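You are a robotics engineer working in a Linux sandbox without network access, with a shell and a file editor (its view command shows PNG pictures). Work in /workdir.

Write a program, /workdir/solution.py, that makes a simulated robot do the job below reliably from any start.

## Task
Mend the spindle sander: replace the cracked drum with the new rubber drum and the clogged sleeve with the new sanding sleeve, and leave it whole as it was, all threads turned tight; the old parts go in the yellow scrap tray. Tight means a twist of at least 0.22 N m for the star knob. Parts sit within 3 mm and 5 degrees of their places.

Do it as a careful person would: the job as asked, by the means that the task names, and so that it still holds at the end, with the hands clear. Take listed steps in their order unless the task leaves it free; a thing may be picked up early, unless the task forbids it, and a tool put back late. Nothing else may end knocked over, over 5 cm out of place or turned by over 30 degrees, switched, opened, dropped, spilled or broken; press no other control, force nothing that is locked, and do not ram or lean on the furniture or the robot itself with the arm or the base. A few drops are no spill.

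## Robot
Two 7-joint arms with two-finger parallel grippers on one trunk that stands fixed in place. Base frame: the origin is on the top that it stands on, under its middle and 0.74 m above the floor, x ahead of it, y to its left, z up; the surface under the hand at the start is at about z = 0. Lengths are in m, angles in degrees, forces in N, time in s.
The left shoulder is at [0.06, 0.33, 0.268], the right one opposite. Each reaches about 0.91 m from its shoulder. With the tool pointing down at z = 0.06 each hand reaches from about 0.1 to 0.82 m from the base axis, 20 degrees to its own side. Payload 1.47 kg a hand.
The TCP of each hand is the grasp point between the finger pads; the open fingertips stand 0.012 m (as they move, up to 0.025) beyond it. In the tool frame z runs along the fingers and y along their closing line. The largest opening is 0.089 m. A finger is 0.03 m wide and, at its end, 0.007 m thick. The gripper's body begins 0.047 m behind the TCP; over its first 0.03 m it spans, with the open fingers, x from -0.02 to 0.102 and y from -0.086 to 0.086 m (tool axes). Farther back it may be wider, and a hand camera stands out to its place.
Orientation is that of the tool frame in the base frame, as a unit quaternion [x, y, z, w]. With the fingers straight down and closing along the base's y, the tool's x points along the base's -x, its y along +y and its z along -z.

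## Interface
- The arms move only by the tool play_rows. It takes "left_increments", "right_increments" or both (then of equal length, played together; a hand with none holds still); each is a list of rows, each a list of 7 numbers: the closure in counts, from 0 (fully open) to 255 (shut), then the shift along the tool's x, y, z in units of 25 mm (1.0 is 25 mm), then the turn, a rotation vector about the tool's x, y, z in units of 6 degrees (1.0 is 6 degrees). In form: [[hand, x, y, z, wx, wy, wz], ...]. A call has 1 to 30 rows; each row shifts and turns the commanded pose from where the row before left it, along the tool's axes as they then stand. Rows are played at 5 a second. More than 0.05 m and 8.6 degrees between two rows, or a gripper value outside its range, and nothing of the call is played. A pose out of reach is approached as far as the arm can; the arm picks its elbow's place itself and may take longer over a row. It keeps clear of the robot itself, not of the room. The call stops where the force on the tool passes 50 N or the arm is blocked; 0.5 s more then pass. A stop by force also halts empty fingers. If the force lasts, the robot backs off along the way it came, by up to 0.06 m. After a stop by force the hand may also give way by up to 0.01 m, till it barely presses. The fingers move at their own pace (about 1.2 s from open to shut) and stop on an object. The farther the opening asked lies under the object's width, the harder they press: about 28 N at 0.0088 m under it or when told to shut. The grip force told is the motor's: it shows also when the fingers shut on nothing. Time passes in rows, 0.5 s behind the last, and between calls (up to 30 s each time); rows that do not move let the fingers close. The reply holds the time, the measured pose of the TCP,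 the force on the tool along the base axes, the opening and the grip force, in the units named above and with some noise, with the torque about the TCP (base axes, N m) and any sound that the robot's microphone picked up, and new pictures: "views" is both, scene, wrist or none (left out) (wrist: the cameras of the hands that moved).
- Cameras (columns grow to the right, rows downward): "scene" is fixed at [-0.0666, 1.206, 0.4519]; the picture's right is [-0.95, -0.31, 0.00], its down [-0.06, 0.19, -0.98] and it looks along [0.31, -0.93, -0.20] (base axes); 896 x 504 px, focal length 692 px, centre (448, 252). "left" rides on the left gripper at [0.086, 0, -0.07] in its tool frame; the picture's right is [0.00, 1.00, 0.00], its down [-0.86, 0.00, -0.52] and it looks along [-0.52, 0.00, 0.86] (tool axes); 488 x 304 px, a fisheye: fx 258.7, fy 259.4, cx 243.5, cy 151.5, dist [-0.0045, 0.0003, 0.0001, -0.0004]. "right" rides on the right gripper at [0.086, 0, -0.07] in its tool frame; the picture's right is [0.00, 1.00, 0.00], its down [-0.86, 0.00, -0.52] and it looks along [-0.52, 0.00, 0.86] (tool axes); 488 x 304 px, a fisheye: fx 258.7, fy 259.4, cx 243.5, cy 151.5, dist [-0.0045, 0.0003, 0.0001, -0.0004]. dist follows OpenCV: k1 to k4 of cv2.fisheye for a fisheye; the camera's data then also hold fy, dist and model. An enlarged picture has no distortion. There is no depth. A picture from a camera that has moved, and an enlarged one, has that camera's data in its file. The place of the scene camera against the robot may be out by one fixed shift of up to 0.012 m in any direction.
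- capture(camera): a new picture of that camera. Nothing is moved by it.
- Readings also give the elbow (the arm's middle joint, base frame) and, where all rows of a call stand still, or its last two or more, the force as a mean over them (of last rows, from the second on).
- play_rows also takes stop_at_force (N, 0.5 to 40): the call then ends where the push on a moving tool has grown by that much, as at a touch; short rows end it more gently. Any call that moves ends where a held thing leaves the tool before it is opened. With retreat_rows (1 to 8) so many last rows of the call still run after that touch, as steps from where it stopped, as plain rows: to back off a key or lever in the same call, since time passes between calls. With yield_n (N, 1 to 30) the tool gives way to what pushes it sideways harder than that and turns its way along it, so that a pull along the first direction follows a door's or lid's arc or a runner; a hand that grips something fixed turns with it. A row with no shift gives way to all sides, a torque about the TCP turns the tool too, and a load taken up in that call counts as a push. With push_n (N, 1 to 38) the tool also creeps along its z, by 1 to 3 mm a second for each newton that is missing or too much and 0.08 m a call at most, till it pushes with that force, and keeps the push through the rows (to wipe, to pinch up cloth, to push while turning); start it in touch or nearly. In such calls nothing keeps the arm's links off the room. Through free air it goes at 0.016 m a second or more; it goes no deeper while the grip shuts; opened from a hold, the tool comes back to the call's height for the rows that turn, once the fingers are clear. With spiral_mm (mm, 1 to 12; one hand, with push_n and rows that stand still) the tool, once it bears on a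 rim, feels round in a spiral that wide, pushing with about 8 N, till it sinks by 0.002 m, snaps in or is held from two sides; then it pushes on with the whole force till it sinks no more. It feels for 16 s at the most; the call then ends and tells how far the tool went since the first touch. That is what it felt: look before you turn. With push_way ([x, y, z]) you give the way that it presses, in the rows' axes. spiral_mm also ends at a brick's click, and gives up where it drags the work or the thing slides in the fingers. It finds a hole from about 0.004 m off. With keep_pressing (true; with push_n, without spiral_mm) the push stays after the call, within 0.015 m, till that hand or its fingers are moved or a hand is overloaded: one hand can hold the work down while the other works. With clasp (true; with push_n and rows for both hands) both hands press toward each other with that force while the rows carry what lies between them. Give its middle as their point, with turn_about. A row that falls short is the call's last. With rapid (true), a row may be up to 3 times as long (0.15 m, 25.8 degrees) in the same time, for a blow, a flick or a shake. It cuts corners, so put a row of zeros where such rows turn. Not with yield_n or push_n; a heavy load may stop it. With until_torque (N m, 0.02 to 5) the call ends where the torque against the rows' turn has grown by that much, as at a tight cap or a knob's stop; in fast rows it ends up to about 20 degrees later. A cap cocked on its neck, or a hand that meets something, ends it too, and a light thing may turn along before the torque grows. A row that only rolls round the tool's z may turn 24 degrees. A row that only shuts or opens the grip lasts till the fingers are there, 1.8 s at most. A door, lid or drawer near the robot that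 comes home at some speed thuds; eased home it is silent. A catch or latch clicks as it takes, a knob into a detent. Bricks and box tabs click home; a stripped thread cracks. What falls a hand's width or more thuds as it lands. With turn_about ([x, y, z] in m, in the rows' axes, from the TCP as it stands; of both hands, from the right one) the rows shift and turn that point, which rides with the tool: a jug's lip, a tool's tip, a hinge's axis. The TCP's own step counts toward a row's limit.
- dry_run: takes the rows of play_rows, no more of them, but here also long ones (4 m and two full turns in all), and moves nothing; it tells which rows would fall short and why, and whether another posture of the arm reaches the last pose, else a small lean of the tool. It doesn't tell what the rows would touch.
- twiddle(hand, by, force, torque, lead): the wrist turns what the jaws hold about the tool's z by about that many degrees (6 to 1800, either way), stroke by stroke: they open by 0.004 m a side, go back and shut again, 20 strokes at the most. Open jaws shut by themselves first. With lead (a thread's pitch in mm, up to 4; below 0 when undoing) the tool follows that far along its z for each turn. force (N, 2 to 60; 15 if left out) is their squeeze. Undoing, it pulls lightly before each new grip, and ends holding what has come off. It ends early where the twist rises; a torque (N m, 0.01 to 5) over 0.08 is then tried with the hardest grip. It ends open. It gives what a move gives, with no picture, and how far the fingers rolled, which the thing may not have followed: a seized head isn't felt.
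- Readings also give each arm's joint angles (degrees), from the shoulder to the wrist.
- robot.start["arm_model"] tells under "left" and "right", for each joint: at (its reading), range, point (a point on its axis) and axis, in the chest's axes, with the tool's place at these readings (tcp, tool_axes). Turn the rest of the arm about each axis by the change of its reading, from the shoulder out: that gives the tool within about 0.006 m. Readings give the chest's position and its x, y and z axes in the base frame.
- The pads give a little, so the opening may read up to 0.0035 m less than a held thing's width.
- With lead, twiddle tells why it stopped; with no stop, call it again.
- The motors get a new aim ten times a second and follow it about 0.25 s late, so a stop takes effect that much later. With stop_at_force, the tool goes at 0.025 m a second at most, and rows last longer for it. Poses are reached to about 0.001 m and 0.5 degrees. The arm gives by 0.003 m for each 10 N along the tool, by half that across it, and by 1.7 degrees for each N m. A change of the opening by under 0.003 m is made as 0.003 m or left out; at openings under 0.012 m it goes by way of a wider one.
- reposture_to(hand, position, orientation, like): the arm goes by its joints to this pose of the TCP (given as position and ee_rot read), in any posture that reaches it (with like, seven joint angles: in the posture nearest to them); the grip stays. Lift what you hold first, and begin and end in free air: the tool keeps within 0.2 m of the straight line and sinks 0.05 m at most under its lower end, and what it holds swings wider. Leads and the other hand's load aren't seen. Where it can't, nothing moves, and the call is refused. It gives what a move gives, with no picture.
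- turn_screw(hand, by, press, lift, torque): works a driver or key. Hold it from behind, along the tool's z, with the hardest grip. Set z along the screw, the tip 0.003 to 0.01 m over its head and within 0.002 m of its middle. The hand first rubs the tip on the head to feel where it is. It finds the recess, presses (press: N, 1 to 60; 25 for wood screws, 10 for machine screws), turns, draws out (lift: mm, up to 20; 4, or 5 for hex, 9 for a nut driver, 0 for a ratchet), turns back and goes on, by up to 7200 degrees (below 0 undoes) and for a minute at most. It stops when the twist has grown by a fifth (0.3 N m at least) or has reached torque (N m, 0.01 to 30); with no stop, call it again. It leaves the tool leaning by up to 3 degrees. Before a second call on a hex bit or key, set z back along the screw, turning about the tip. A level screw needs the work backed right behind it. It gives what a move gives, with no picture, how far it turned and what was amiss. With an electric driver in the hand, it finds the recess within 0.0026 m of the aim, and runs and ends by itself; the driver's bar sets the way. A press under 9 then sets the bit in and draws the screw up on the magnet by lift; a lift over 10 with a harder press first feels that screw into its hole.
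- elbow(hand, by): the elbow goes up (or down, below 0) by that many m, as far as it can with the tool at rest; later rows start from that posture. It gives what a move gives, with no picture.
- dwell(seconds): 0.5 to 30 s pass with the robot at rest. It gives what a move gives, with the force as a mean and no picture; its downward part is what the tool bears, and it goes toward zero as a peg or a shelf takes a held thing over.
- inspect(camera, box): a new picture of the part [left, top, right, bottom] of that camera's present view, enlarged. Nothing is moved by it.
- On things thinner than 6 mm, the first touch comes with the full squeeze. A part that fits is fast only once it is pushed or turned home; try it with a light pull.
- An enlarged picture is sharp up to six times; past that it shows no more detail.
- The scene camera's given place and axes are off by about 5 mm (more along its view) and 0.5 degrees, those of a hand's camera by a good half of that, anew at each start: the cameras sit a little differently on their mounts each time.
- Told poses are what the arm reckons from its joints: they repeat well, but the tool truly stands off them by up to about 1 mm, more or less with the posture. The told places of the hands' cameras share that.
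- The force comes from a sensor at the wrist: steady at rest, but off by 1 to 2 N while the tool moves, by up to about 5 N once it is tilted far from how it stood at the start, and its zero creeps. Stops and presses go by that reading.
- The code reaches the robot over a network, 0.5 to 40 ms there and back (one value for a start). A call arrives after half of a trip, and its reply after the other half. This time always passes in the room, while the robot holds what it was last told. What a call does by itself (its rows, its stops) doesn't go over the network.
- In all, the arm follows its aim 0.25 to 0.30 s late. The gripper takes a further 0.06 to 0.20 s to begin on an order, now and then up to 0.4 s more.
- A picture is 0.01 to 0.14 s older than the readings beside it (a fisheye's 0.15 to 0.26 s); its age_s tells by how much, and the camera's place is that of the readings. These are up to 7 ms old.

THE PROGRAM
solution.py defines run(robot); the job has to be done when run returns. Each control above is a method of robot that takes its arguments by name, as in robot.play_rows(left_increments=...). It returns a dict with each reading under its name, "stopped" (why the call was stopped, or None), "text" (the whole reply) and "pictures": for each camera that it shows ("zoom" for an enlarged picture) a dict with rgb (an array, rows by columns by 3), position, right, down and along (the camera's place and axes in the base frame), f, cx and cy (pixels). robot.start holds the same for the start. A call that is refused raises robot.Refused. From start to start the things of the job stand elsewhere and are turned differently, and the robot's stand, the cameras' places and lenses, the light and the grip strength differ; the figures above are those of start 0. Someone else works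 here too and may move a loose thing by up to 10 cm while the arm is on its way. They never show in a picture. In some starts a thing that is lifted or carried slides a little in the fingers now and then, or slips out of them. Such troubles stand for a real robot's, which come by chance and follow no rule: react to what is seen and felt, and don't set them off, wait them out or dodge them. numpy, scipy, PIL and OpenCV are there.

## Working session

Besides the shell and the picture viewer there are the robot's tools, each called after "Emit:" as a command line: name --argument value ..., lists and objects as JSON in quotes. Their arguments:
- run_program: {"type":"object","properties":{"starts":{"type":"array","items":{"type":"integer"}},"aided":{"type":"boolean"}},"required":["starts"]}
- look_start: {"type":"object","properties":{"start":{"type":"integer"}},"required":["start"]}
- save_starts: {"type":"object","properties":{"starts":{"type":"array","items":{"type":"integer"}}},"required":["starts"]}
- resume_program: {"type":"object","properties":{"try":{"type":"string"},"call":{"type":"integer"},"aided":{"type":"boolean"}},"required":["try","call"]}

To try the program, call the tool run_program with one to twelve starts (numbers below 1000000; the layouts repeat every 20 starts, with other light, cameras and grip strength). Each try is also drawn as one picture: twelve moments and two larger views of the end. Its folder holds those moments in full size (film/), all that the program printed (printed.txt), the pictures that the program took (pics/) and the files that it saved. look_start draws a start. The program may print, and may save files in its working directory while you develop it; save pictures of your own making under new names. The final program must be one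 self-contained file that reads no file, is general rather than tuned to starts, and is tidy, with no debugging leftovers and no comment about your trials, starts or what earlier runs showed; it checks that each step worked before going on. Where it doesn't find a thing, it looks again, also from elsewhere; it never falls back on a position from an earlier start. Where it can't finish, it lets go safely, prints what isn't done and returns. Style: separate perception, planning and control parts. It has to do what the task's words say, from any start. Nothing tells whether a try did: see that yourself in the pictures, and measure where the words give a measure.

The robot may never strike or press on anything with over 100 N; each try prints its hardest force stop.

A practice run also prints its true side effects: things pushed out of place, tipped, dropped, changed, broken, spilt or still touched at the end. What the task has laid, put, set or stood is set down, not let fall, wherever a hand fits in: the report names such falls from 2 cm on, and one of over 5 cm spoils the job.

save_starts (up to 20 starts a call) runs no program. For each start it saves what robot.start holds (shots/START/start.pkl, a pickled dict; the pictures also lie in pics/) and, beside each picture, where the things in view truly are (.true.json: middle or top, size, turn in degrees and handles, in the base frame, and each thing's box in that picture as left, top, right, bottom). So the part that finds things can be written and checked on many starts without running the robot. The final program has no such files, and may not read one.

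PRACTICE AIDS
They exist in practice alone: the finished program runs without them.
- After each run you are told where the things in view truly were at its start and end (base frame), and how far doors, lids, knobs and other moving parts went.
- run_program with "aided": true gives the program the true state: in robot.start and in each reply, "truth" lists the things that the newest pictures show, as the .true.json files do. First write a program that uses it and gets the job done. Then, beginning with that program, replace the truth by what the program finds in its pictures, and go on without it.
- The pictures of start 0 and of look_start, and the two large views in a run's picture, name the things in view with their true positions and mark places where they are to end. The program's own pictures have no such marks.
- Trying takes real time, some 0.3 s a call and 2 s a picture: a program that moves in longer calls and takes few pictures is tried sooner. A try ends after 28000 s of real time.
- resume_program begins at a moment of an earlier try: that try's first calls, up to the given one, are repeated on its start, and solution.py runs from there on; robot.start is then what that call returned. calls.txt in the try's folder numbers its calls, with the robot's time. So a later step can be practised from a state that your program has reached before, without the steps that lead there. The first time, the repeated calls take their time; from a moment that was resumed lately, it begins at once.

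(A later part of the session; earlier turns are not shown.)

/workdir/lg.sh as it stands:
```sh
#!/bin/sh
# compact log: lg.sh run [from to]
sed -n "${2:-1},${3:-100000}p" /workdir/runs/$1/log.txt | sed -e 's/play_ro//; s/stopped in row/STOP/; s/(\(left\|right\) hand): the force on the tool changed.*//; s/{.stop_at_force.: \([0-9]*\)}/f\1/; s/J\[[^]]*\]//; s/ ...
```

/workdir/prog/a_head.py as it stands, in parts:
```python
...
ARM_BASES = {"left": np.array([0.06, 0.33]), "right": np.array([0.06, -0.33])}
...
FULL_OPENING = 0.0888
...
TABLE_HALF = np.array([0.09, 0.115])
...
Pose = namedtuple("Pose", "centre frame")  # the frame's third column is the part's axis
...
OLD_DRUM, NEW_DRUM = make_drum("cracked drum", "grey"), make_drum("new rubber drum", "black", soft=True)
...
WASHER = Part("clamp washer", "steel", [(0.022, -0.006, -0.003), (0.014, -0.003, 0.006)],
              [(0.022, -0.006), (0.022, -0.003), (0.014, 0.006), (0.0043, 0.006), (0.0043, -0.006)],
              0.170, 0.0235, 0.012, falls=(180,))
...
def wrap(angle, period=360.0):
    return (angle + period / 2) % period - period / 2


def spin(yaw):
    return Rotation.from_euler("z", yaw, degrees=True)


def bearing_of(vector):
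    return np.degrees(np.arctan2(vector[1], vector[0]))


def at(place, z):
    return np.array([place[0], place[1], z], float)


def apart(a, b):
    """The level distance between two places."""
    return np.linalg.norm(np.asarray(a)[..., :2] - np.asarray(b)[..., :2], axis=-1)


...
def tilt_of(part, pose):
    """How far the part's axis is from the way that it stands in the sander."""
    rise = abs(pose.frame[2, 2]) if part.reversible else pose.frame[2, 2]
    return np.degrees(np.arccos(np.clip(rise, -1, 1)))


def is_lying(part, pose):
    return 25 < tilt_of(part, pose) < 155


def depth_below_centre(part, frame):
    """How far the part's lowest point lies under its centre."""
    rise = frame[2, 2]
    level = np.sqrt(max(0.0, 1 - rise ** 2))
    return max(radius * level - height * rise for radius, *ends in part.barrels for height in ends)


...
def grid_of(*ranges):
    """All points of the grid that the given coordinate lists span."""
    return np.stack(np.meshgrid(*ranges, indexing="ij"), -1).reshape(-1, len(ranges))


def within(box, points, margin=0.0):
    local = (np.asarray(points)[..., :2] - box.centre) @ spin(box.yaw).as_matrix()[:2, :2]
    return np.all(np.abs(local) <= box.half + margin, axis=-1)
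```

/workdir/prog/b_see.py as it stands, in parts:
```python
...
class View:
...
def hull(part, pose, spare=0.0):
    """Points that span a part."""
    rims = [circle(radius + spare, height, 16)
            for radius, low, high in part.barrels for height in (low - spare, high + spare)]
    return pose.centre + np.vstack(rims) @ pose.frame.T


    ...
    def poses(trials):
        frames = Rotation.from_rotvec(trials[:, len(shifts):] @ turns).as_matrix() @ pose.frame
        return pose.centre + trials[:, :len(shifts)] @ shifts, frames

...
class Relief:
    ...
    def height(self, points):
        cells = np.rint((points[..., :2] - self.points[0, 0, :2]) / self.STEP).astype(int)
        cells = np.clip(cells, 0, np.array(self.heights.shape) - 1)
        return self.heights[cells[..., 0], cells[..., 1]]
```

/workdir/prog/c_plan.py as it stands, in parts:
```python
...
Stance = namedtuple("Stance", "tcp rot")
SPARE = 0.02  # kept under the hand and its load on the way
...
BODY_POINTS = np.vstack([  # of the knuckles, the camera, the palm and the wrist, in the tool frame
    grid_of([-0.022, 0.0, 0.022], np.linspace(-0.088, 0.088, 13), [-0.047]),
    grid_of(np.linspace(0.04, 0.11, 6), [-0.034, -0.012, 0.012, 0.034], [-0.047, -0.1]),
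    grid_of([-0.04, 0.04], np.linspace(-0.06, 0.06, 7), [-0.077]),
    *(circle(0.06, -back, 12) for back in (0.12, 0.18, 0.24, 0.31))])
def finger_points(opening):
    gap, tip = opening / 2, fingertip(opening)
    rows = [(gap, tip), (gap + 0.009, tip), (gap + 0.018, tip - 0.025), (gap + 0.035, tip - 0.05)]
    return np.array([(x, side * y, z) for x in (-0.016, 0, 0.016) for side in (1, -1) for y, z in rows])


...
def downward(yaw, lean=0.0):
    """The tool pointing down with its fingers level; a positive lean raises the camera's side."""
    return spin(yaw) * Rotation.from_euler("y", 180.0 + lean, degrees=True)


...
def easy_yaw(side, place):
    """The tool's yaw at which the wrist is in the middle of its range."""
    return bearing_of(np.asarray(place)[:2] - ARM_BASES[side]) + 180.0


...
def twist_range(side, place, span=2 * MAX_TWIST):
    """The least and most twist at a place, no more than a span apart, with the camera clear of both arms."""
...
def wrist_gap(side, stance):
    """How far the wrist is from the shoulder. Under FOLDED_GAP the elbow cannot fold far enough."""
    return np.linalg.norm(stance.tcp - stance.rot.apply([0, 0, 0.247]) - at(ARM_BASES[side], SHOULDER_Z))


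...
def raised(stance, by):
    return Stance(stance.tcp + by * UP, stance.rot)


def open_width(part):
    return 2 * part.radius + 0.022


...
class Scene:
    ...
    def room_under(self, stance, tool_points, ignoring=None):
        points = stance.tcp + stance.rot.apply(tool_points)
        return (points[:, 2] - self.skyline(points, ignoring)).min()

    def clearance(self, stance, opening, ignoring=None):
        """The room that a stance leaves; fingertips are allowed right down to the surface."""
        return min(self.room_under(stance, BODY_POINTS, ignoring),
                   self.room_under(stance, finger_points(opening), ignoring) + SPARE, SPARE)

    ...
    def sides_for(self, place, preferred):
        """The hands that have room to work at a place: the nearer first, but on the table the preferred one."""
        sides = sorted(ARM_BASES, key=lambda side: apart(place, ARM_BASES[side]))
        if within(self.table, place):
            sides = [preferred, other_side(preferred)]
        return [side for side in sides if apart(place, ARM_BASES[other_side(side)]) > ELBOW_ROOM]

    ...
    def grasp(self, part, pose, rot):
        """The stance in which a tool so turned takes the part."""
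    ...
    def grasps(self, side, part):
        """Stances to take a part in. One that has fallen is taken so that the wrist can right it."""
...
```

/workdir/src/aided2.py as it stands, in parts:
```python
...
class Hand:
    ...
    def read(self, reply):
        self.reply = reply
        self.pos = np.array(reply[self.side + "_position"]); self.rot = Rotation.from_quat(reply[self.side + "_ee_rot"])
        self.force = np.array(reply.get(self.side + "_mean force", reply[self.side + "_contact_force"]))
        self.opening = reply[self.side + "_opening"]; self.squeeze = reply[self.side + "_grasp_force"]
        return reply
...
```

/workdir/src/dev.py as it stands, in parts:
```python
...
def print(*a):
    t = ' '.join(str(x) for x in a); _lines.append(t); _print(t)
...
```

```bash
cd /workdir && cat exp/s1.py | head -40; ls runs | cut -c1-3 | uniq -c | tr '\n' ' '; python3 exp/s1.py 012 013 014 015 016 017 018 019 020 021 022 023 2>&1 | cut -c1-220 | tail -40
```

```text
import sys, pickle, glob, numpy as np
for path in sorted(sum((glob.glob('/workdir/runs/%s*/log.pkl' % a) for a in sys.argv[1:]), [])):
    L = pickle.load(open(path, 'rb')); tg={}; 
    for i,(n, name, kw, tag, d, tr) in enumerate(L):
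        if name!='play_rows': continue
        side='left' if 'left_increments' in kw else 'right'
        if d[side+'_grasp_force']>3:
            if side not in tg: tg[side]=(d['time_s'], np.array(d[side+'_position']), d[side+'_opening'], d[side+'_grasp_force'])
        else:
            if d.get('stopped') and 'left the tool' in d['stopped']:
                t0,p0,o,g=tg.get(side,(0,np.zeros(3),0,0))
                print(path.split('/')[-2], '#%d'%n, side, 'o %.3f g%.0f'%(o,g), 'dt %.1f'%(d['time_s']-t0), 'from', p0.round(3), 'moved', (np.array(d[side+'_position'])-p0).round(3), d['stopped'][11:17], 'of', len(kw[side+'_increments']), d.get('heard'))
            tg.pop(side,None)
      1 002       1 003       1 004       1 005       1 006       1 007       1 008       1 009       1 010       1 011       1 012      10 013       1 014      12 015       1 016       5 017       1 018       1 019       8 020      12 021      12 022       8 023 015_start25 #254 right o 0.027 g28 dt 2.8 from [0.325 0.116 0.13 ] moved [-0.018 -0.028  0.105] row 6  of 11 None
017_start47 #144 right o 0.027 g28 dt 5.4 from [ 0.265 -0.07   0.195] moved [ 0.06   0.083 -0.04 ] row 3  of 3 None
021_start65 #180 right o 0.038 g22 dt 3.8 from [0.265 0.03  0.162] moved [ 0.    -0.001  0.086] row 18 of 18 None
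021_start71 #137 right o 0.027 g27 dt 4.0 from [ 0.266 -0.019  0.194] moved [-0.029 -0.084 -0.018] row 9  of 11 None
022_start80 #222 right o 0.038 g26 dt 2.1 from [0.265 0.03  0.16 ] moved [ 0.    -0.     0.039] row 8  of 18 None
022_start80 #250 right o 0.038 g26 dt 2.4 from [0.265 0.03  0.161] moved [ 0.    -0.     0.048] row 10 of 18 None
022_start80 #318 left o 0.035 g15 dt 3.6 from [0.224 0.229 0.056] moved [ 0.007 -0.041  0.206] row 11 of 28 thud
022_start80 #394 right o 0.027 g26 dt 2.4 from [ 0.324 -0.054  0.129] moved [0.  0.  0.1] row 4  of 11 None
022_start87 #151 right o 0.026 g28 dt 1.3 from [ 0.266 -0.07   0.194] moved [-0.    -0.     0.022] row 5  of 6 None
022_start88 #202 right o 0.037 g23 dt 2.6 from [ 0.265 -0.069  0.162] moved [0.001 0.    0.052] row 11 of 18 None
022_start88 #314 left o 0.043 g14 dt 3.6 from [0.211 0.236 0.057] moved [ 0.037 -0.085  0.205] row 11 of 22 thud
023_start76 #431 right o 0.028 g27 dt 1.4 from [0.262 0.114 0.13 ] moved [ 0.   -0.    0.01] row 3  of 3 None
```

```bash
cd /workdir && cat exp/pics.py; cat exp/q3.py; cat replay.py | head -80
```

```text
"""pics.py RUN call call ... : sheet of the logged pictures"""
import sys, pickle, cv2, numpy as np
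run=sys.argv[1]; L=pickle.load(open('/workdir/runs/%s/log.pkl'%run,'rb')); ims=[]
for n in map(int,sys.argv[2:]):
    for c,p in L[n][4].get('pictures',{}).items():
        im=cv2.imdecode(p['png'],1)[...,::-1]; s=400/im.shape[0]
        im=cv2.resize(im,None,fx=s,fy=s,interpolation=cv2.INTER_CUBIC if s>1 else cv2.INTER_AREA).copy()
        cv2.putText(im,'#%d'%n,(3,14),0,0.5,(0,255,255),1); ims.append(im)
rows=[];cur=[]
for im in ims:
    if sum(i.shape[1] for i in cur)+im.shape[1]>1300: rows.append(cur);cur=[]
    cur.append(im)
rows.append(cur)
cv2.imwrite('/workdir/exp/o.png',np.vstack([np.pad(np.hstack(r),((0,0),(0,1300-sum(i.shape[1] for i in r)),(0,0))) for r in rows]))
"""Replay a run and list every examine() result from call FROM to TO; sheet in exp/o.png."""
import sys; sys.path.insert(0,'/workdir')
import replay, numpy as np, cv2
def collect(run, lo, hi, keep=16):
    G=replay.module(run); G['print']=lambda *a:None; out=[]
    ex=G['Job'].examine
    def examine(self,part,pose,off):
        view,p=ex(self,part,pose,off); n=G['ROBOT'].n
        if n>=lo:
            t=G['ROBOT'].truth(part.name)
            r=dict(n=n,part=part.name,q=G['colour_share'](view,part,p),m=G['match_of'](view,part,p),b=G['match_of'](view,part,p,G['BOLD']),err=np.linalg.norm(p.centre-t['centre'])*1000 if t else -1,view=view if len(out)<keep else None,pose=p,p=part)
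            print('#%d %s col%.2f m%.2f bold%.2f err%.1f'%(n,part.name,r['q'],r['m'],r['b'],r['err']), p.centre.round(3), 'tilt %.0f'%G['tilt_of'](part,p)); out.append(r)
        return view,p
    G['Job'].examine=examine
    replay.play(run,G,hi)
    return G,out
if __name__=='__main__':
    from exp.q2 import sheet
    G,out=collect(sys.argv[1],int(sys.argv[2]),int(sys.argv[3]))
    sheet(G,out[:16])
"""Replay a logged run offline: the run's own program gets the logged replies."""
import pickle, cv2, numpy as np, sys
class Stop(BaseException): pass
class Refused(Exception): pass
def decode(d):
    d = dict(d)
    if 'pictures' in d:
        d['pictures'] = {c: {**{k: v for k, v in p.items() if k != 'png'}, 'rgb': cv2.imdecode(p['png'], 1)} for c, p in d['pictures'].items()}
    return d
class Fake:
    Refused = Refused
    def __init__(s, run, stop=None):
        s.log = pickle.load(open('/workdir/runs/%s/log.pkl' % run, 'rb')); s.n = 0; s.stop = stop
        s.start = decode(s.log[0][4])
    def truth(s, name):
        return s.log[s.n][5].get(name)
    def __getattr__(s, name):
        def call(**kw):
            if s.n + 1 >= len(s.log) or (s.stop and s.n + 1 >= s.stop): raise Stop()
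            s.n += 1
            assert s.log[s.n][1] == name, ('diverged', s.n, name, s.log[s.n][1])
            return decode(s.log[s.n][4])
        return call
def module(run):
    src = open('/workdir/runs/%s/solution.py' % run).read().split('# ---------------------------------------------------------------- development wrapper')[0]
    G = {'__name__': 'sol'}; exec(compile(src, 'sol', 'exec'), G)
    whole = open('/workdir/runs/%s/solution.py' % run).read()
    if '# ---- fault injection' in whole: exec(compile(whole[whole.index('# ---- fault injection'):], 'inj', 'exec'), G)
    return G
def play(run, G=None, stop=None):
    G = G or module(run); robot = Fake(run, stop); G['ROBOT'] = robot
    init = G['Job'].__init__
    def _init(self, robot):
        G['JOB'] = self; init(self, robot)
    G['Job'].__init__ = _init
    try: G.get('_run', G['run'])(robot)
    except Stop: pass
    return G, G['JOB'], robot
def draw(G, view, part, pose, colour=(0, 255, 0), im=None):
    im = np.ascontiguousarray(view.rgb.astype(np.uint8)) if im is None else im
    eye = np.linalg.solve(pose.frame, view.eye - pose.centre)[None]
    pts, _, show = G['outline'](part, eye, 36)
    px = view.project(pts[0][show[0]] @ pose.frame.T + pose.centre)
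    for p in px: cv2.circle(im, tuple(int(round(x)) for x in np.clip(p, -5000, 5000)), 2, colour, -1)
    return im
```

```bash
cd /workdir && grep -n "FOUND\|Trying\|Done" runs/023_start76/log.txt | sed -n 1,22p | cut -c1-100; ./lg.sh 023_start76 $(grep -n "FOUND #343" runs/023_start76/log.txt | cut -d: -f1) $(grep -n "FOUND #389" runs/023_start76/log.txt | cut -d: -f1) | cut -c1-230
```

```text
29:   FOUND #31 new sanding sleeve [0.286 0.301 0.03 ] tilt 0 true ([0.286, 0.301, 0.03], 0)
53:   FOUND #56 new rubber drum [0.384 0.266 0.03 ] tilt 0 true ([0.383, 0.266, 0.03], 0)
54:Done: find the sander, the tray and the new parts
173:Done: take off the star knob
188:Trying again: INJECTED drop of clamp washer
210:   FOUND #197 clamp washer [0.17  0.009 0.106] tilt 180 true ([0.17, 0.009, 0.106], 180)
211:Done: take off the clamp washer
235:Done: put the clogged sleeve in the tray
258:Done: put the cracked drum in the tray
301:Done: fit the new rubber drum
325:Done: fit the new sanding sleeve
377:   FOUND #343 clamp washer [0.251 0.139 0.106] tilt 180 true ([0.251, 0.139, 0.106], 180)
395:Trying again: the right hand was stopped on its way (right hand out of reach, approached as far 
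430:   FOUND #389 clamp washer [0.295 0.135 0.106] tilt 0 true ([0.296, 0.135, 0.106], 0)
445:Trying again: INJECTED drop of clamp washer
464:   FOUND #421 clamp washer [0.262 0.113 0.106] tilt 0 true ([0.262, 0.114, 0.106], 0)
475:Trying again: the clamp washer has left the fingers
493:   FOUND #450 clamp washer [0.262 0.113 0.106] tilt 0 true ([0.262, 0.113, 0.106], 0)
517:Done: refit the clamp washer
533:Trying again: INJECTED drop of star knob
556:   FOUND #505 star knob [0.239 0.009 0.113] tilt 180 true ([0.24, 0.009, 0.113], 180)
617:   FOUND #564 star knob [0.256 0.019 0.12 ] tilt 90 true ([0.257, 0.018, 0.121], 90)
 FOUND #343 clamp washer [0.251 0.139 0.106] tilt 180 true ([0.251,0.139,0.106],180)
 #344 r t501 p[0.2516,0.1386,0.2507] yaw-112 F[-0.1,0.0,0.1] M[-0.01,-0.01,0.01] o0.0661 g0 
 #346 r t507 p[0.2636,0.1408,0.1884] yaw8 F[-0.2,0.7,1.1] M[-0.02,-0.15,0.08] o0.0661 g0 
 #347 inspect {'camera': 'right','box': [192,190,289,287]}
 #348 r t509 p[0.264,0.1411,0.1507] yaw8 F[-0.2,0.8,1.2] M[-0.02,-0.18,0.09] o0.0661 g0 
 #349 inspect {'camera': 'right','box': [188,175,294,281]}
 #350 r t510 p[0.2642,0.14,0.1506] yaw7 F[-0.1,0.6,1.1] M[-0.01,-0.15,0.06] o0.0661 g0 
 #351 r f4 t512 p[0.2645,0.1398,0.13] yaw7 F[-0.2,0.8,1.1] M[-0.03,-0.16,0.09] o0.0661 g0 
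 #352 r t513 p[0.2646,0.1398,0.1301] yaw7 F[0.0,0.9,1.3] M[-0.03,-0.15,0.09] o0.0429 g26 
 T clamp washer [0.251,0.138,0.106] yaw -56.0 tilt 180 in tool [-13.9 0. 24. ]
 #353 r f15 t514 p[0.2646,0.1396,0.1398] yaw7 F[-0.1,0.9,0.5] M[-0.04,-0.12,0.1] o0.0429 g27 
 T clamp washer [0.252,0.138,0.116] yaw -56.0 tilt 180 in tool [-14.2 0.1 23. ]
 #354 dry {'right hand would fall short': 'row 5,6,7,8 (row 5: the arm is stretched; short by 0.01 m and 27.0 degrees; no clear posture reaches the last pose
 #355 dry {'right hand would fall short': 'row 5,6,7,8 (row 5: the arm is stretched; short by 0.005 m and 22.0 degrees; no clear posture reaches the last pos
 #357 r t521 p[0.2942,0.1247,0.1617] yaw-124 F[-0.9,0.0,0.4] M[0.05,-0.14,0.07] o0.0429 g27 
 T clamp washer [0.28,0.103,0.152] yaw 142.0 tilt 82 in tool [-14.3 0.2 23.7]
 #358 r t523 p[0.2982,0.1199,0.161] yaw-142 F[-0.8,0.6,0.6] M[0.02,-0.16,0.1] o0.0429 g27 {'right hand out of reach,approached as far as the arm can': 'row 5 (row 5: the arm is stretched; short by 0.0
 T clamp washer [0.277,0.103,0.158] yaw 118.0 tilt 68 in tool [-14.4 0.2 23.2]
Trying again: the right hand was stopped on its way (right hand out of reach,approached as far as the arm can)
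 #359 r f15 t524 p[0.2968,0.1194,0.1707] yaw-142 F[-0.7,0.3,0.4] M[0.03,-0.13,0.07] o0.0429 g27 
 T clamp washer [0.276,0.102,0.168] yaw 118.0 tilt 68 in tool [-14.7 0.8 22.9]
 #360 dry {'right hand would fall short': 'row 2 (row 2: the arm is stretched; short by 0.035 m and 4.0 degrees; no clear posture reaches the last pose from her
 #361 dry {'right hand would fall short': 'row 2,3,4,5 (row 2: the arm is stretched; short by 0.07 m and 28.0 degrees; no clear posture reaches the last pose
 #362 dry {'right hand would fall short': 'row 2 (row 2: the arm is stretched; short by 0.008 m and 3.0 degrees; another posture of the arm reaches the last pos
 #363 dry {'right hand would fall short': 'row 2,3,4,5 (row 2: the arm is stretched; short by 0.062 m and 4.0 degrees; no clear posture reaches the last pose
 #365 r t527 p[0.303,0.1357,0.1487] yaw-175 F[0.0,0.6,0.5] M[-0.03,-0.11,0.06] o0.0429 g27 
 T clamp washer [0.276,0.134,0.147] yaw 83.0 tilt 65 in tool [-14.2 -0.6 23.1]
 #366 inspect {'camera': 'right','box': [183,160,298,275]}
 #367 r t528 p[0.3043,0.1362,0.1486] yaw-175 F[0.2,0.5,0.4] M[-0.02,-0.07,0.05] o0.0429 g27 
 T clamp washer [0.277,0.134,0.147] yaw 83.0 tilt 65 in tool [-14.4 -0.1 23.3]
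 #368 r f4 t530 p[0.3042,0.1371,0.1292] yaw-175 F[0.0,0.7,0.6] M[-0.03,-0.12,0.07] o0.0429 g27 
 T clamp washer [0.277,0.135,0.127] yaw 83.0 tilt 65 in tool [-13.9 -0.2 23.6]
 #369 r f3 t531 p[0.3043,0.1367,0.126] yaw-175 F[0.0,0.8,1.3] M[-0.04,-0.08,0.1] o0.0429 g28 STOP 4 
 T clamp washer [0.277,0.135,0.124] yaw 83.0 tilt 65 in tool [-14.1 -0.6 23.5]
 #370 r t532 p[0.3043,0.1367,0.1259] yaw-175 F[0.1,0.7,1.4] M[-0.03,-0.16,0.08] o0.0608 g0 
 T clamp washer [0.296,0.135,0.106] yaw 71.0 tilt 0 in tool [11.5 1. 18.3]
 #371 r t535 p[0.3051,0.1363,0.1861] yaw-175 F[0.2,0.8,0.4] M[-0.05,-0.04,0.08] o0.0608 g0 
 #372 r t536 p[0.3051,0.1363,0.1861] yaw-175 F[0.3,0.7,1.0] M[-0.03,-0.1,0.06] o0.0889 g0 
 #374 r t540 p[0.2765,0.1351,0.3203] yaw-115 F[-0.4,0.1,-0.2] M[-0.02,-0.06,0.0] o0.0889 g0 
 #375 capture {'camera': 'right'}
 #376 inspect {'camera': 'right','box': [227,52,287,112]}
 #377 inspect {'camera': 'right','box': [241,145,301,205]}
 #378 inspect {'camera': 'right','box': [239,146,299,206]}
 #379 inspect {'camera': 'right','box': [227,50,287,110]}
 #380 inspect {'camera': 'right','box': [240,144,300,204]}
 #381 inspect {'camera': 'right','box': [182,145,242,205]}
 #382 inspect {'camera': 'right','box': [182,143,242,203]}
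 #383 r t547 p[0.2766,0.1351,0.3204] yaw-115 F[-0.2,0.2,-0.1] M[-0.02,-0.03,0.01] o0.0889 g0 
 #385 r t549 p[0.2956,0.135,0.2502] yaw-116 F[-0.4,0.2,-0.2] M[-0.03,-0.07,0.01] o0.0889 g0 
 #386 capture {'camera': 'right'}
 #387 inspect {'camera': 'right','box': [204,76,276,148]}
 #388 inspect {'camera': 'right','box': [207,80,278,151]}
 #389 inspect {'camera': 'right','box': [205,73,277,145]}
 FOUND #389 clamp washer [0.295 0.135 0.106] tilt 0 true ([0.296,0.135,0.106],0)
```

```bash
cd /workdir && python3 exp/pics.py 023_start76 563 564 658 659 831 832
```

```text
(no output)
```

View /workdir/exp/o.png

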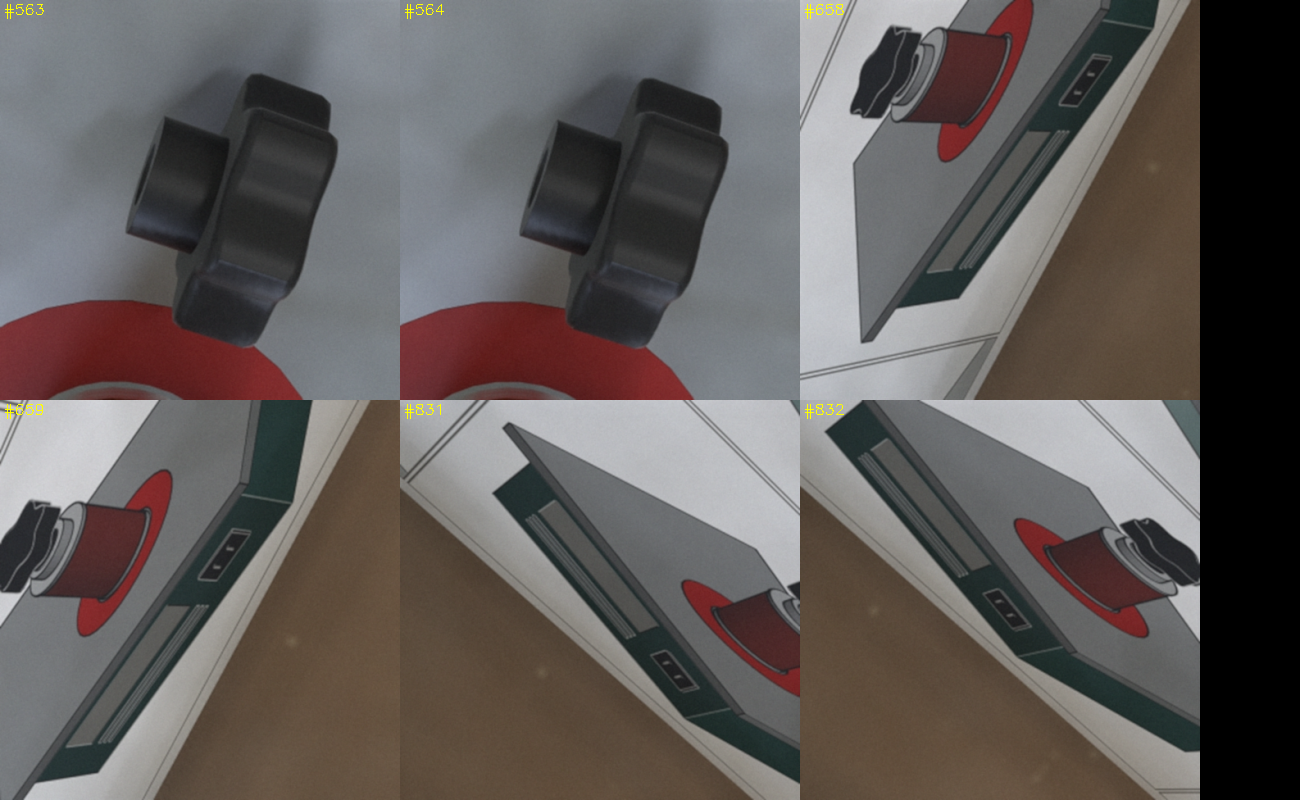

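```bash
cd /workdir && cat > exp/st.py <<'E'
"""helpers to rebuild scene and views from the logged state"""
import sys; sys.path.insert(0,'/workdir')
import pickle, cv2, numpy as np
from scipy.spatial.transform import Rotation
def prog():
    import glob
    G={'__name__':'sol'}; exec(compile(''.join(open(f).read() for f in sorted(glob.glob('/workdir/prog/[a-e]_*.py'))),'sol','exec'),G)
    G['PARTS']={p.name:p for p in G.values() if isinstance(p,G['Part'])}
    return G
def load(run): return pickle.load(open('/workdir/runs/%s/log.pkl'%run,'rb'))
def scene(G,s):
    sc=G['Scene'](); sc.spindle=s['spindle']; sc.table=s['table'] and G['Box'](*s['table']); sc.tray=s['tray'] and G['Box'](*s['tray'])
    sc.poses={G['PARTS'][k]:G['Pose'](*v) for k,v in s['poses'].items()}; sc.relief.heights=s['relief'].astype(np.float32); return sc
def view(G,d):
    s=d['state']; p=next(iter(d['pictures'].values())); pic={**{k:v for k,v in p.items() if k!='png'},'rgb':cv2.imdecode(p['png'],1)}
    return G['View'](pic,s['tcp'],Rotation.from_quat(s['quat']),s['opening'],s['mount'])
E
python3 - <<'E'
from exp.st import *
G=prog()
for run,items in (('023_start76',[(659,(0.396,-0.159)),(832,(0.407,-0.085)),(56,(0.384,0.266))]),('023_start82',[(453,(0.449,-0.31)),(637,(0.445,-0.334)),(177,(0.041,0.089)),(55,(0.421,0.01))]),('023_start92',[(178,(0.254,-0.084))]),('023_start94',[(376,(0.305,0.127))])):
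    L=load(run)
    for n,p in items:
        sc=scene(G,L[n][4]['state']); p=np.array(p)
        ring=G['circle'](0.03,0,12)[:,:2]+p
        print(run,n,p,sc.relief.height(p),np.round(sc.relief.height(ring),2))
    if run=='023_start76':
        h=sc.relief.heights; h=scene(G,L[659][4]['state']).relief.heights
        cv2.imwrite('exp/o.png',cv2.resize((h[::-1,::-1]*800).astype(np.uint8),None,fx=8,fy=8,interpolation=0))
E
```

```text
023_start76 659 [ 0.396 -0.159] 0.11999512 [0.2  0.2  0.1  0.06 0.   0.   0.   0.   0.08 0.12 0.22 0.2 ]
023_start76 832 [ 0.407 -0.085] 0.11999512 [0.26 0.2  0.12 0.06 0.   0.   0.   0.04 0.1  0.14 0.22 0.26]
023_start76 56 [0.384 0.266] 0.099975586 [0. 0. 0. 0. 0. 0. 0. 0. 0. 0. 0. 0.]
023_start82 453 [ 0.449 -0.31 ] 0.099975586 [0.22 0.18 0.14 0.04 0.   0.   0.   0.   0.02 0.12 0.16 0.2 ]
023_start82 637 [ 0.445 -0.334] 0.020004272 [0.14 0.14 0.08 0.04 0.   0.   0.   0.   0.   0.08 0.14 0.14]
023_start82 177 [0.041 0.089] 0.0 [0. 0. 0. 0. 0. 0. 0. 0. 0. 0. 0. 0.]
023_start82 55 [0.421 0.01 ] 0.099975586 [0. 0. 0. 0. 0. 0. 0. 0. 0. 0. 0. 0.]
023_start92 178 [ 0.254 -0.084] 0.05999756 [0.   0.14 0.18 0.18 0.18 0.   0.   0.   0.   0.   0.   0.  ]
023_start94 376 [0.305 0.127] 0.0 [0. 0. 0. 0. 0. 0. 0. 0. 0. 0. 0. 0.]
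```

View /workdir/exp/o.png

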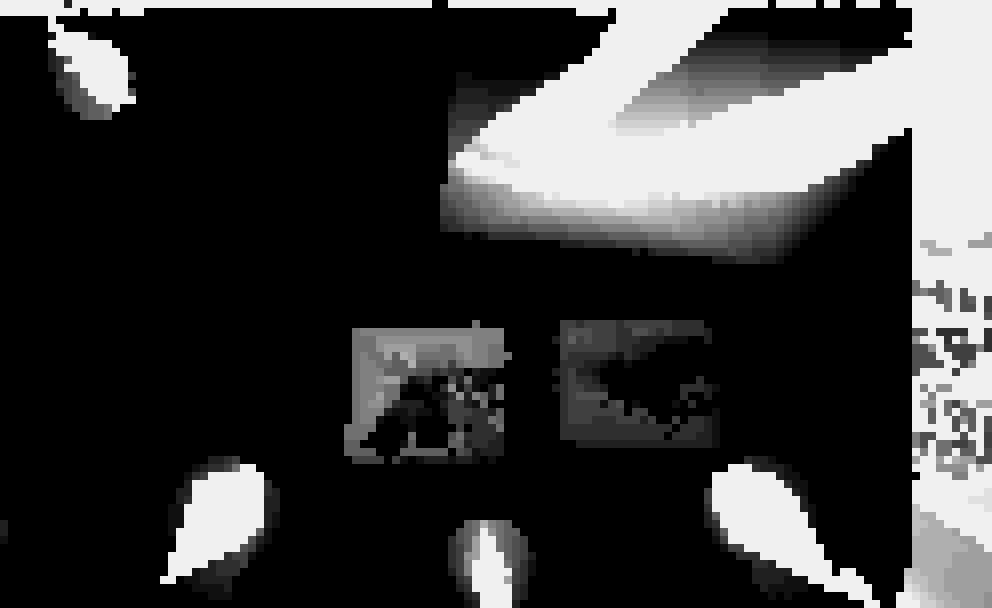

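```bash
cd /workdir && python3 - <<'E'
from exp.st import *
G=prog()
L=load('023_start94'); last=None
for n,name,kw,tag,d,tr in L:
    if 'state' in d and d['state']['spindle'] is not None:
        s=d['state']; cur=(tuple(s['spindle'].round(3)),s['table'] and (tuple(s['table'][0].round(3)),round(s['table'][1])))
        if cur!=last: print(n,s['side'],cur); last=cur
for run,n in (('023_start76',564),('023_start94',376)):
    L=load(run); sc=scene(G,L[n][4]['state']); t=L[n][5]['star knob']; print(t)
    K=G['KNOB']
    v=view(G,L[n][4]); best=None
    for yaw in range(0,360,10):
        fr=Rotation.from_euler('ZYZ',[yaw,90,30],degrees=True).as_matrix(); p=G['Pose'](np.array(t['centre']),fr)
        m=G['match_of'](v,K,p)
        if not best or m>best[0]: best=(m,yaw,p)
    print(best[:2]); sc.poses[K]=best[2]
    for side in ('left','right'):
        g=sc.grasps(side,K); print(side,len(g),[(round(G['yaw_of'](s.rot)),round(G['lean_of'](s.rot)),round(G['wrist_gap'](side,s),2)) for s in g[:8]], sc.sides_for(best[2].centre,'right'))
E
```

```text
13 right ((np.float64(0.171), np.float64(0.079)), ((np.float64(0.17), np.float64(0.079)), 0))
57 right ((np.float64(0.165), np.float64(0.08)), ((np.float64(0.17), np.float64(0.079)), 0))
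585 right ((np.float64(0.144), np.float64(0.091)), ((np.float64(0.166), np.float64(0.082)), 0))
689 left ((np.float64(0.144), np.float64(0.091)), ((np.float64(0.166), np.float64(0.081)), 0))
817 left ((np.float64(0.144), np.float64(0.091)), ((np.float64(0.167), np.float64(0.081)), 0))
881 left ((np.float64(0.144), np.float64(0.091)), ((np.float64(0.166), np.float64(0.081)), 0))
1009 left ((np.float64(0.144), np.float64(0.091)), ((np.float64(0.166), np.float64(0.082)), 0))
{'name': 'star knob', 'centre': [0.257, 0.018, 0.121], 'size': [0.042, 0.039, 0.026], 'yaw': 30.0, 'tilt': 90, 'foot_top_z': [0.1, 0.142]}
(np.float64(0.4947284746720563), 210)
left 0 [] ['right', 'left']
right 0 [] ['right', 'left']
{'name': 'star knob', 'centre': [0.305, 0.127, 0.02], 'size': [0.042, 0.039, 0.026], 'yaw': 63.0, 'tilt': 90, 'foot_top_z': [-0.008, 0.048]}
(np.float64(0.5819827820618861), 330)
left 0 [] ['left', 'right']
right 0 [] ['left', 'right']
```

```bash
cd /workdir && cat > exp/cover.py <<'E'
"""share of fallen poses near the sander that have a grasp, by family"""
from exp.st import *
import sys, itertools, time
G=prog(); globals().update(G)
rng=np.random.default_rng(0)
def fam(sc,part,pose,side,name):
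    lying=is_lying(part,pose); out=[]
    if lying: yaws=bearing_of(pose.frame[:,2])+np.arange(0,360,90 if 'x' in name else 180)
    else: yaws=np.arange(0,360,15)+3
    leans=range(-30,61,10) if (lying or 'l' in name or tilt_of(part,pose)>90) else (10,0,-10,-20)
    slides=(0,-0.012,0.012) if 's' in name else (0,)
    rolls=(0,-30,30) if 'r' in name and lying else (0,)
    for yaw in yaws:
        tw=wrap(yaw-easy_yaw(side,pose.centre)); lo,hi=twist_range(side,pose.centre)
        if not lo<=tw<=hi: continue
        cross=lying and abs(wrap(yaw-bearing_of(pose.frame[:,2]),180))>45
        op=(2*part.half+0.02) if cross else open_width(part)
        for lean,rise,slide,roll in itertools.product(leans,(0,0.012) if part.reversible else (0,),slides,rolls):
            if cross and roll: continue
            rot=downward(yaw,lean); st=raised(sc.grasp(part,pose,rot),rise); st=Stance(st.tcp+spin(yaw).apply([slide,0,0]),rot)
            if roll:
                R=Rotation.from_rotvec(pose.frame[:,2]*roll,degrees=True); st=Stance(pose.centre+R.apply(st.tcp-pose.centre),R*rot)
            if not (wrist_gap(side,st)<0.72 and (wrist_gap(side,st)>0.205 or abs(lean)<=20)): continue
            if sc.clearance(st,op,part)>0: return True
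    return False
scenes=[]
for run in ('023_start83','023_start91','023_start93','023_start94','023_start90','023_start82'):
    L=load(run); s=[d['state'] for n,name,kw,tag,d,tr in L if 'state' in d and n<260][-1]; sc=scene(G,s); sc.poses={}; scenes.append(sc); del L
for part,tilt in ((NEW_DRUM,90),(NEW_DRUM,0),(WASHER,0),(WASHER,180)):
    names=('','x','xs','xsr','sr') if tilt==90 else ('','l','ls'); res={n:[] for n in names}; ds=[]; secs=[]
    for k in range(150):
        sc=scenes[k%len(scenes)]
        while True:
            p=sc.table.centre+rng.uniform(-1,1,2)*(TABLE_HALF+0.08); fr=Rotation.from_euler('ZYZ',[rng.uniform(0,360),tilt,0],degrees=True).as_matrix()
            pose=Pose(at(p,depth_below_centre(part,fr)),fr); h=hull(part,pose)
            if within(sc.table,h,-0.015).any() or within(sc.table,p,-0.0) or within(sc.tray,h,0.002).any() or min(apart(h,b).min() for b in (np.zeros(2),*ARM_BASES.values()))<0.065: continue
            break
        sc.poses={part:pose}; loc=p-sc.table.centre; e=np.abs(loc)-TABLE_HALF; ds.append(np.hypot(*np.maximum(e,0))); secs.append(('-x','+x')[int(loc[0]>0)] if e[0]>e[1] else ('-y','+y')[int(loc[1]>0)])
        for n in names: res[n].append(any(fam(sc,part,pose,s,n) for s in sc.sides_for(p,'right')))
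    ds=np.array(ds); secs=np.array(secs); print(part.name,tilt)
    for n in names:
        r=np.array(res[n]); print('  %-4s all %.2f'%(n,r.mean()),' d<.025 %.2f  <.05 %.2f  >.05 %.2f'%(r[ds<0.025].mean(),r[(ds>=0.025)&(ds<0.05)].mean(),r[ds>=0.05].mean()),{s:round(float(r[secs==s].mean()),2) for s in ('-x','+x','-y','+y')})
E
timeout 570 python3 -m exp.cover
```

```text
new rubber drum 90
       all 0.25  d<.025 0.00  <.05 0.15  >.05 0.43 {'-x': 0.12, '+x': 0.26, '-y': 0.25, '+y': 0.36}
  x    all 0.41  d<.025 0.00  <.05 0.28  >.05 0.67 {'-x': 0.35, '+x': 0.35, '-y': 0.42, '+y': 0.52}
  xs   all 0.56  d<.025 0.15  <.05 0.52  >.05 0.75 {'-x': 0.5, '+x': 0.46, '-y': 0.75, '+y': 0.68}
  xsr  all 0.69  d<.025 0.19  <.05 0.69  >.05 0.88 {'-x': 0.7, '+x': 0.61, '-y': 0.83, '+y': 0.73}
  sr   all 0.62  d<.025 0.11  <.05 0.56  >.05 0.87 {'-x': 0.62, '+x': 0.57, '-y': 0.75, '+y': 0.64}
new rubber drum 0
       all 0.68  d<.025 0.08  <.05 0.85  >.05 0.89 {'-x': 0.73, '+x': 0.62, '-y': 0.74, '+y': 0.7}
  l    all 0.69  d<.025 0.11  <.05 0.88  >.05 0.89 {'-x': 0.73, '+x': 0.63, '-y': 0.79, '+y': 0.7}
  ls   all 0.86  d<.025 0.51  <.05 0.95  >.05 0.99 {'-x': 0.85, '+x': 0.84, '-y': 0.95, '+y': 0.85}
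clamp washer 0
       all 0.46  d<.025 0.03  <.05 0.33  >.05 0.74 {'-x': 0.5, '+x': 0.4, '-y': 0.33, '+y': 0.55}
  l    all 0.55  d<.025 0.11  <.05 0.53  >.05 0.79 {'-x': 0.57, '+x': 0.57, '-y': 0.42, '+y': 0.61}
  ls   all 0.65  d<.025 0.29  <.05 0.64  >.05 0.84 {'-x': 0.64, '+x': 0.63, '-y': 0.67, '+y': 0.7}
clamp washer 180
       all 0.46  d<.025 0.13  <.05 0.43  >.05 0.73 {'-x': 0.58, '+x': 0.45, '-y': 0.29, '+y': 0.46}
  l    all 0.46  d<.025 0.13  <.05 0.43  >.05 0.73 {'-x': 0.58, '+x': 0.45, '-y': 0.29, '+y': 0.46}
  ls   all 0.67  d<.025 0.61  <.05 0.61  >.05 0.77 {'-x': 0.74, '+x': 0.58, '-y': 0.79, '+y': 0.66}
```

```bash
cd /workdir && python3 - <<'E'
import pickle,glob
s=pickle.load(open(sorted(glob.glob('shots/*/start.pkl'))[0],'rb'))
for side in ('left','right'): print([j['range'] for j in s['arm_model'][side]['joints']] if 'joints' in s['arm_model'][side] else s['arm_model'][side].keys())
E
cat > exp/cover2.py <<'E'
from exp.st import *
import sys, itertools, time
G=prog(); globals().update(G)
rng=np.random.default_rng(0)
def body(op):
    w=op/2+0.044
    return np.vstack([grid_of([-0.022,0,0.022],np.linspace(-w,w,13),[-0.047]),BODY_POINTS[39:]])
def fam(sc,part,pose,side,name,why):
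    G['MAX_TWIST']=165.0 if 't' in name else 135.0
    lo,hi=twist_range(side,pose.centre); h=hull(part,pose)
    for yaw in np.arange(0,360,15)+sc.table.yaw:
        tw=wrap(yaw-easy_yaw(side,pose.centre))
        if not lo<=tw<=hi: continue
        op=min(np.ptp(h@spin(yaw).apply([0,1,0]))+0.016,FULL_OPENING); B=body(op) if 'k' in name else BODY_POINTS; F=finger_points(op)
        for lean,rise,slide in itertools.product((0,-10,-20,20,35,50),(0,0.012) if part.reversible else (0,),(0,-0.01,0.01,-0.02,0.02)):
            rot=downward(yaw,lean); st=raised(sc.grasp(part,pose,rot),rise); st=Stance(st.tcp+spin(yaw).apply([slide,0,0]),rot)
            if not (wrist_gap(side,st)<0.72 and (wrist_gap(side,st)>0.205 or abs(lean)<=20)): continue
            if sc.room_under(st,F,part)>-SPARE*('f' not in name)-0.0 and sc.room_under(st,B,part)>0: return True
    return False
scenes=[]
for run in ('023_start83','023_start91','023_start93','023_start94','023_start90','023_start82'):
    L=load(run); s=[d['state'] for n,name,kw,tag,d,tr in L if 'state' in d and n<260][-1]; sc=scene(G,s); sc.poses={}; scenes.append(sc); del L
for part,tilt in ((NEW_DRUM,90),(NEW_DRUM,0),(WASHER,0),(WASHER,180)):
    names=('','k','kt'); res={n:[] for n in names}; ds=[]; secs=[]
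    for k in range(120):
        sc=scenes[k%len(scenes)]
        while True:
            p=sc.table.centre+rng.uniform(-1,1,2)*(TABLE_HALF+0.08); fr=Rotation.from_euler('ZYZ',[rng.uniform(0,360),tilt,0],degrees=True).as_matrix()
            pose=Pose(at(p,depth_below_centre(part,fr)),fr); h=hull(part,pose)
            if within(sc.table,h,-0.015).any() or within(sc.table,p,-0.0) or within(sc.tray,h,0.002).any() or min(apart(h,b).min() for b in (np.zeros(2),*ARM_BASES.values()))<0.065: continue
            break
        sc.poses={part:pose}; loc=p-sc.table.centre; e=np.abs(loc)-TABLE_HALF; ds.append(np.hypot(*np.maximum(e,0))); secs.append(('-x','+x')[int(loc[0]>0)] if e[0]>e[1] else ('-y','+y')[int(loc[1]>0)])
        for n in names: res[n].append(any(fam(sc,part,pose,s,n,0) for s in sc.sides_for(p,'right')))
    ds=np.array(ds); secs=np.array(secs); print(part.name,tilt,flush=True)
    for n in names:
        r=np.array(res[n]); print('  %-4s all %.2f'%(n,r.mean()),' d<.025 %.2f  <.05 %.2f  >.05 %.2f'%(r[ds<0.025].mean(),r[(ds>=0.025)&(ds<0.05)].mean(),r[ds>=0.05].mean()),{s:round(float(r[secs==s].mean()),2) for s in ('-x','+x','-y','+y')},flush=True)
E
timeout 560 python3 -m exp.cover2
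```

```text
dict_keys(['at', 'range', 'point', 'axis', 'slides', 'tcp', 'tool_axes'])
dict_keys(['at', 'range', 'point', 'axis', 'slides', 'tcp', 'tool_axes'])
new rubber drum 90
       all 0.79  d<.025 0.73  <.05 0.74  >.05 0.86 {'-x': 0.81, '+x': 0.64, '-y': 1.0, '+y': 0.89}
  k    all 0.81  d<.025 0.77  <.05 0.74  >.05 0.88 {'-x': 0.84, '+x': 0.67, '-y': 1.0, '+y': 0.89}
  kt   all 0.81  d<.025 0.77  <.05 0.74  >.05 0.88 {'-x': 0.84, '+x': 0.67, '-y': 1.0, '+y': 0.89}
new rubber drum 0
       all 0.98  d<.025 0.97  <.05 1.00  >.05 0.98 {'-x': 0.97, '+x': 0.98, '-y': 1.0, '+y': 1.0}
  k    all 0.98  d<.025 0.97  <.05 1.00  >.05 0.98 {'-x': 0.97, '+x': 0.98, '-y': 1.0, '+y': 1.0}
  kt   all 0.98  d<.025 0.97  <.05 1.00  >.05 0.98 {'-x': 0.97, '+x': 0.98, '-y': 1.0, '+y': 1.0}
clamp washer 0
       all 0.72  d<.025 0.37  <.05 0.73  >.05 0.88 {'-x': 0.68, '+x': 0.74, '-y': 0.88, '+y': 0.68}
  k    all 0.78  d<.025 0.48  <.05 0.76  >.05 0.93 {'-x': 0.76, '+x': 0.79, '-y': 0.88, '+y': 0.75}
  kt   all 0.78  d<.025 0.48  <.05 0.76  >.05 0.93 {'-x': 0.76, '+x': 0.79, '-y': 0.88, '+y': 0.75}
clamp washer 180
       all 0.71  d<.025 0.48  <.05 0.61  >.05 0.84 {'-x': 0.7, '+x': 0.61, '-y': 0.89, '+y': 0.71}
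  k    all 0.75  d<.025 0.52  <.05 0.64  >.05 0.88 {'-x': 0.72, '+x': 0.7, '-y': 0.89, '+y': 0.75}
  kt   all 0.75  d<.025 0.52  <.05 0.64  >.05 0.88 {'-x': 0.72, '+x': 0.7, '-y': 0.89, '+y': 0.75}
```

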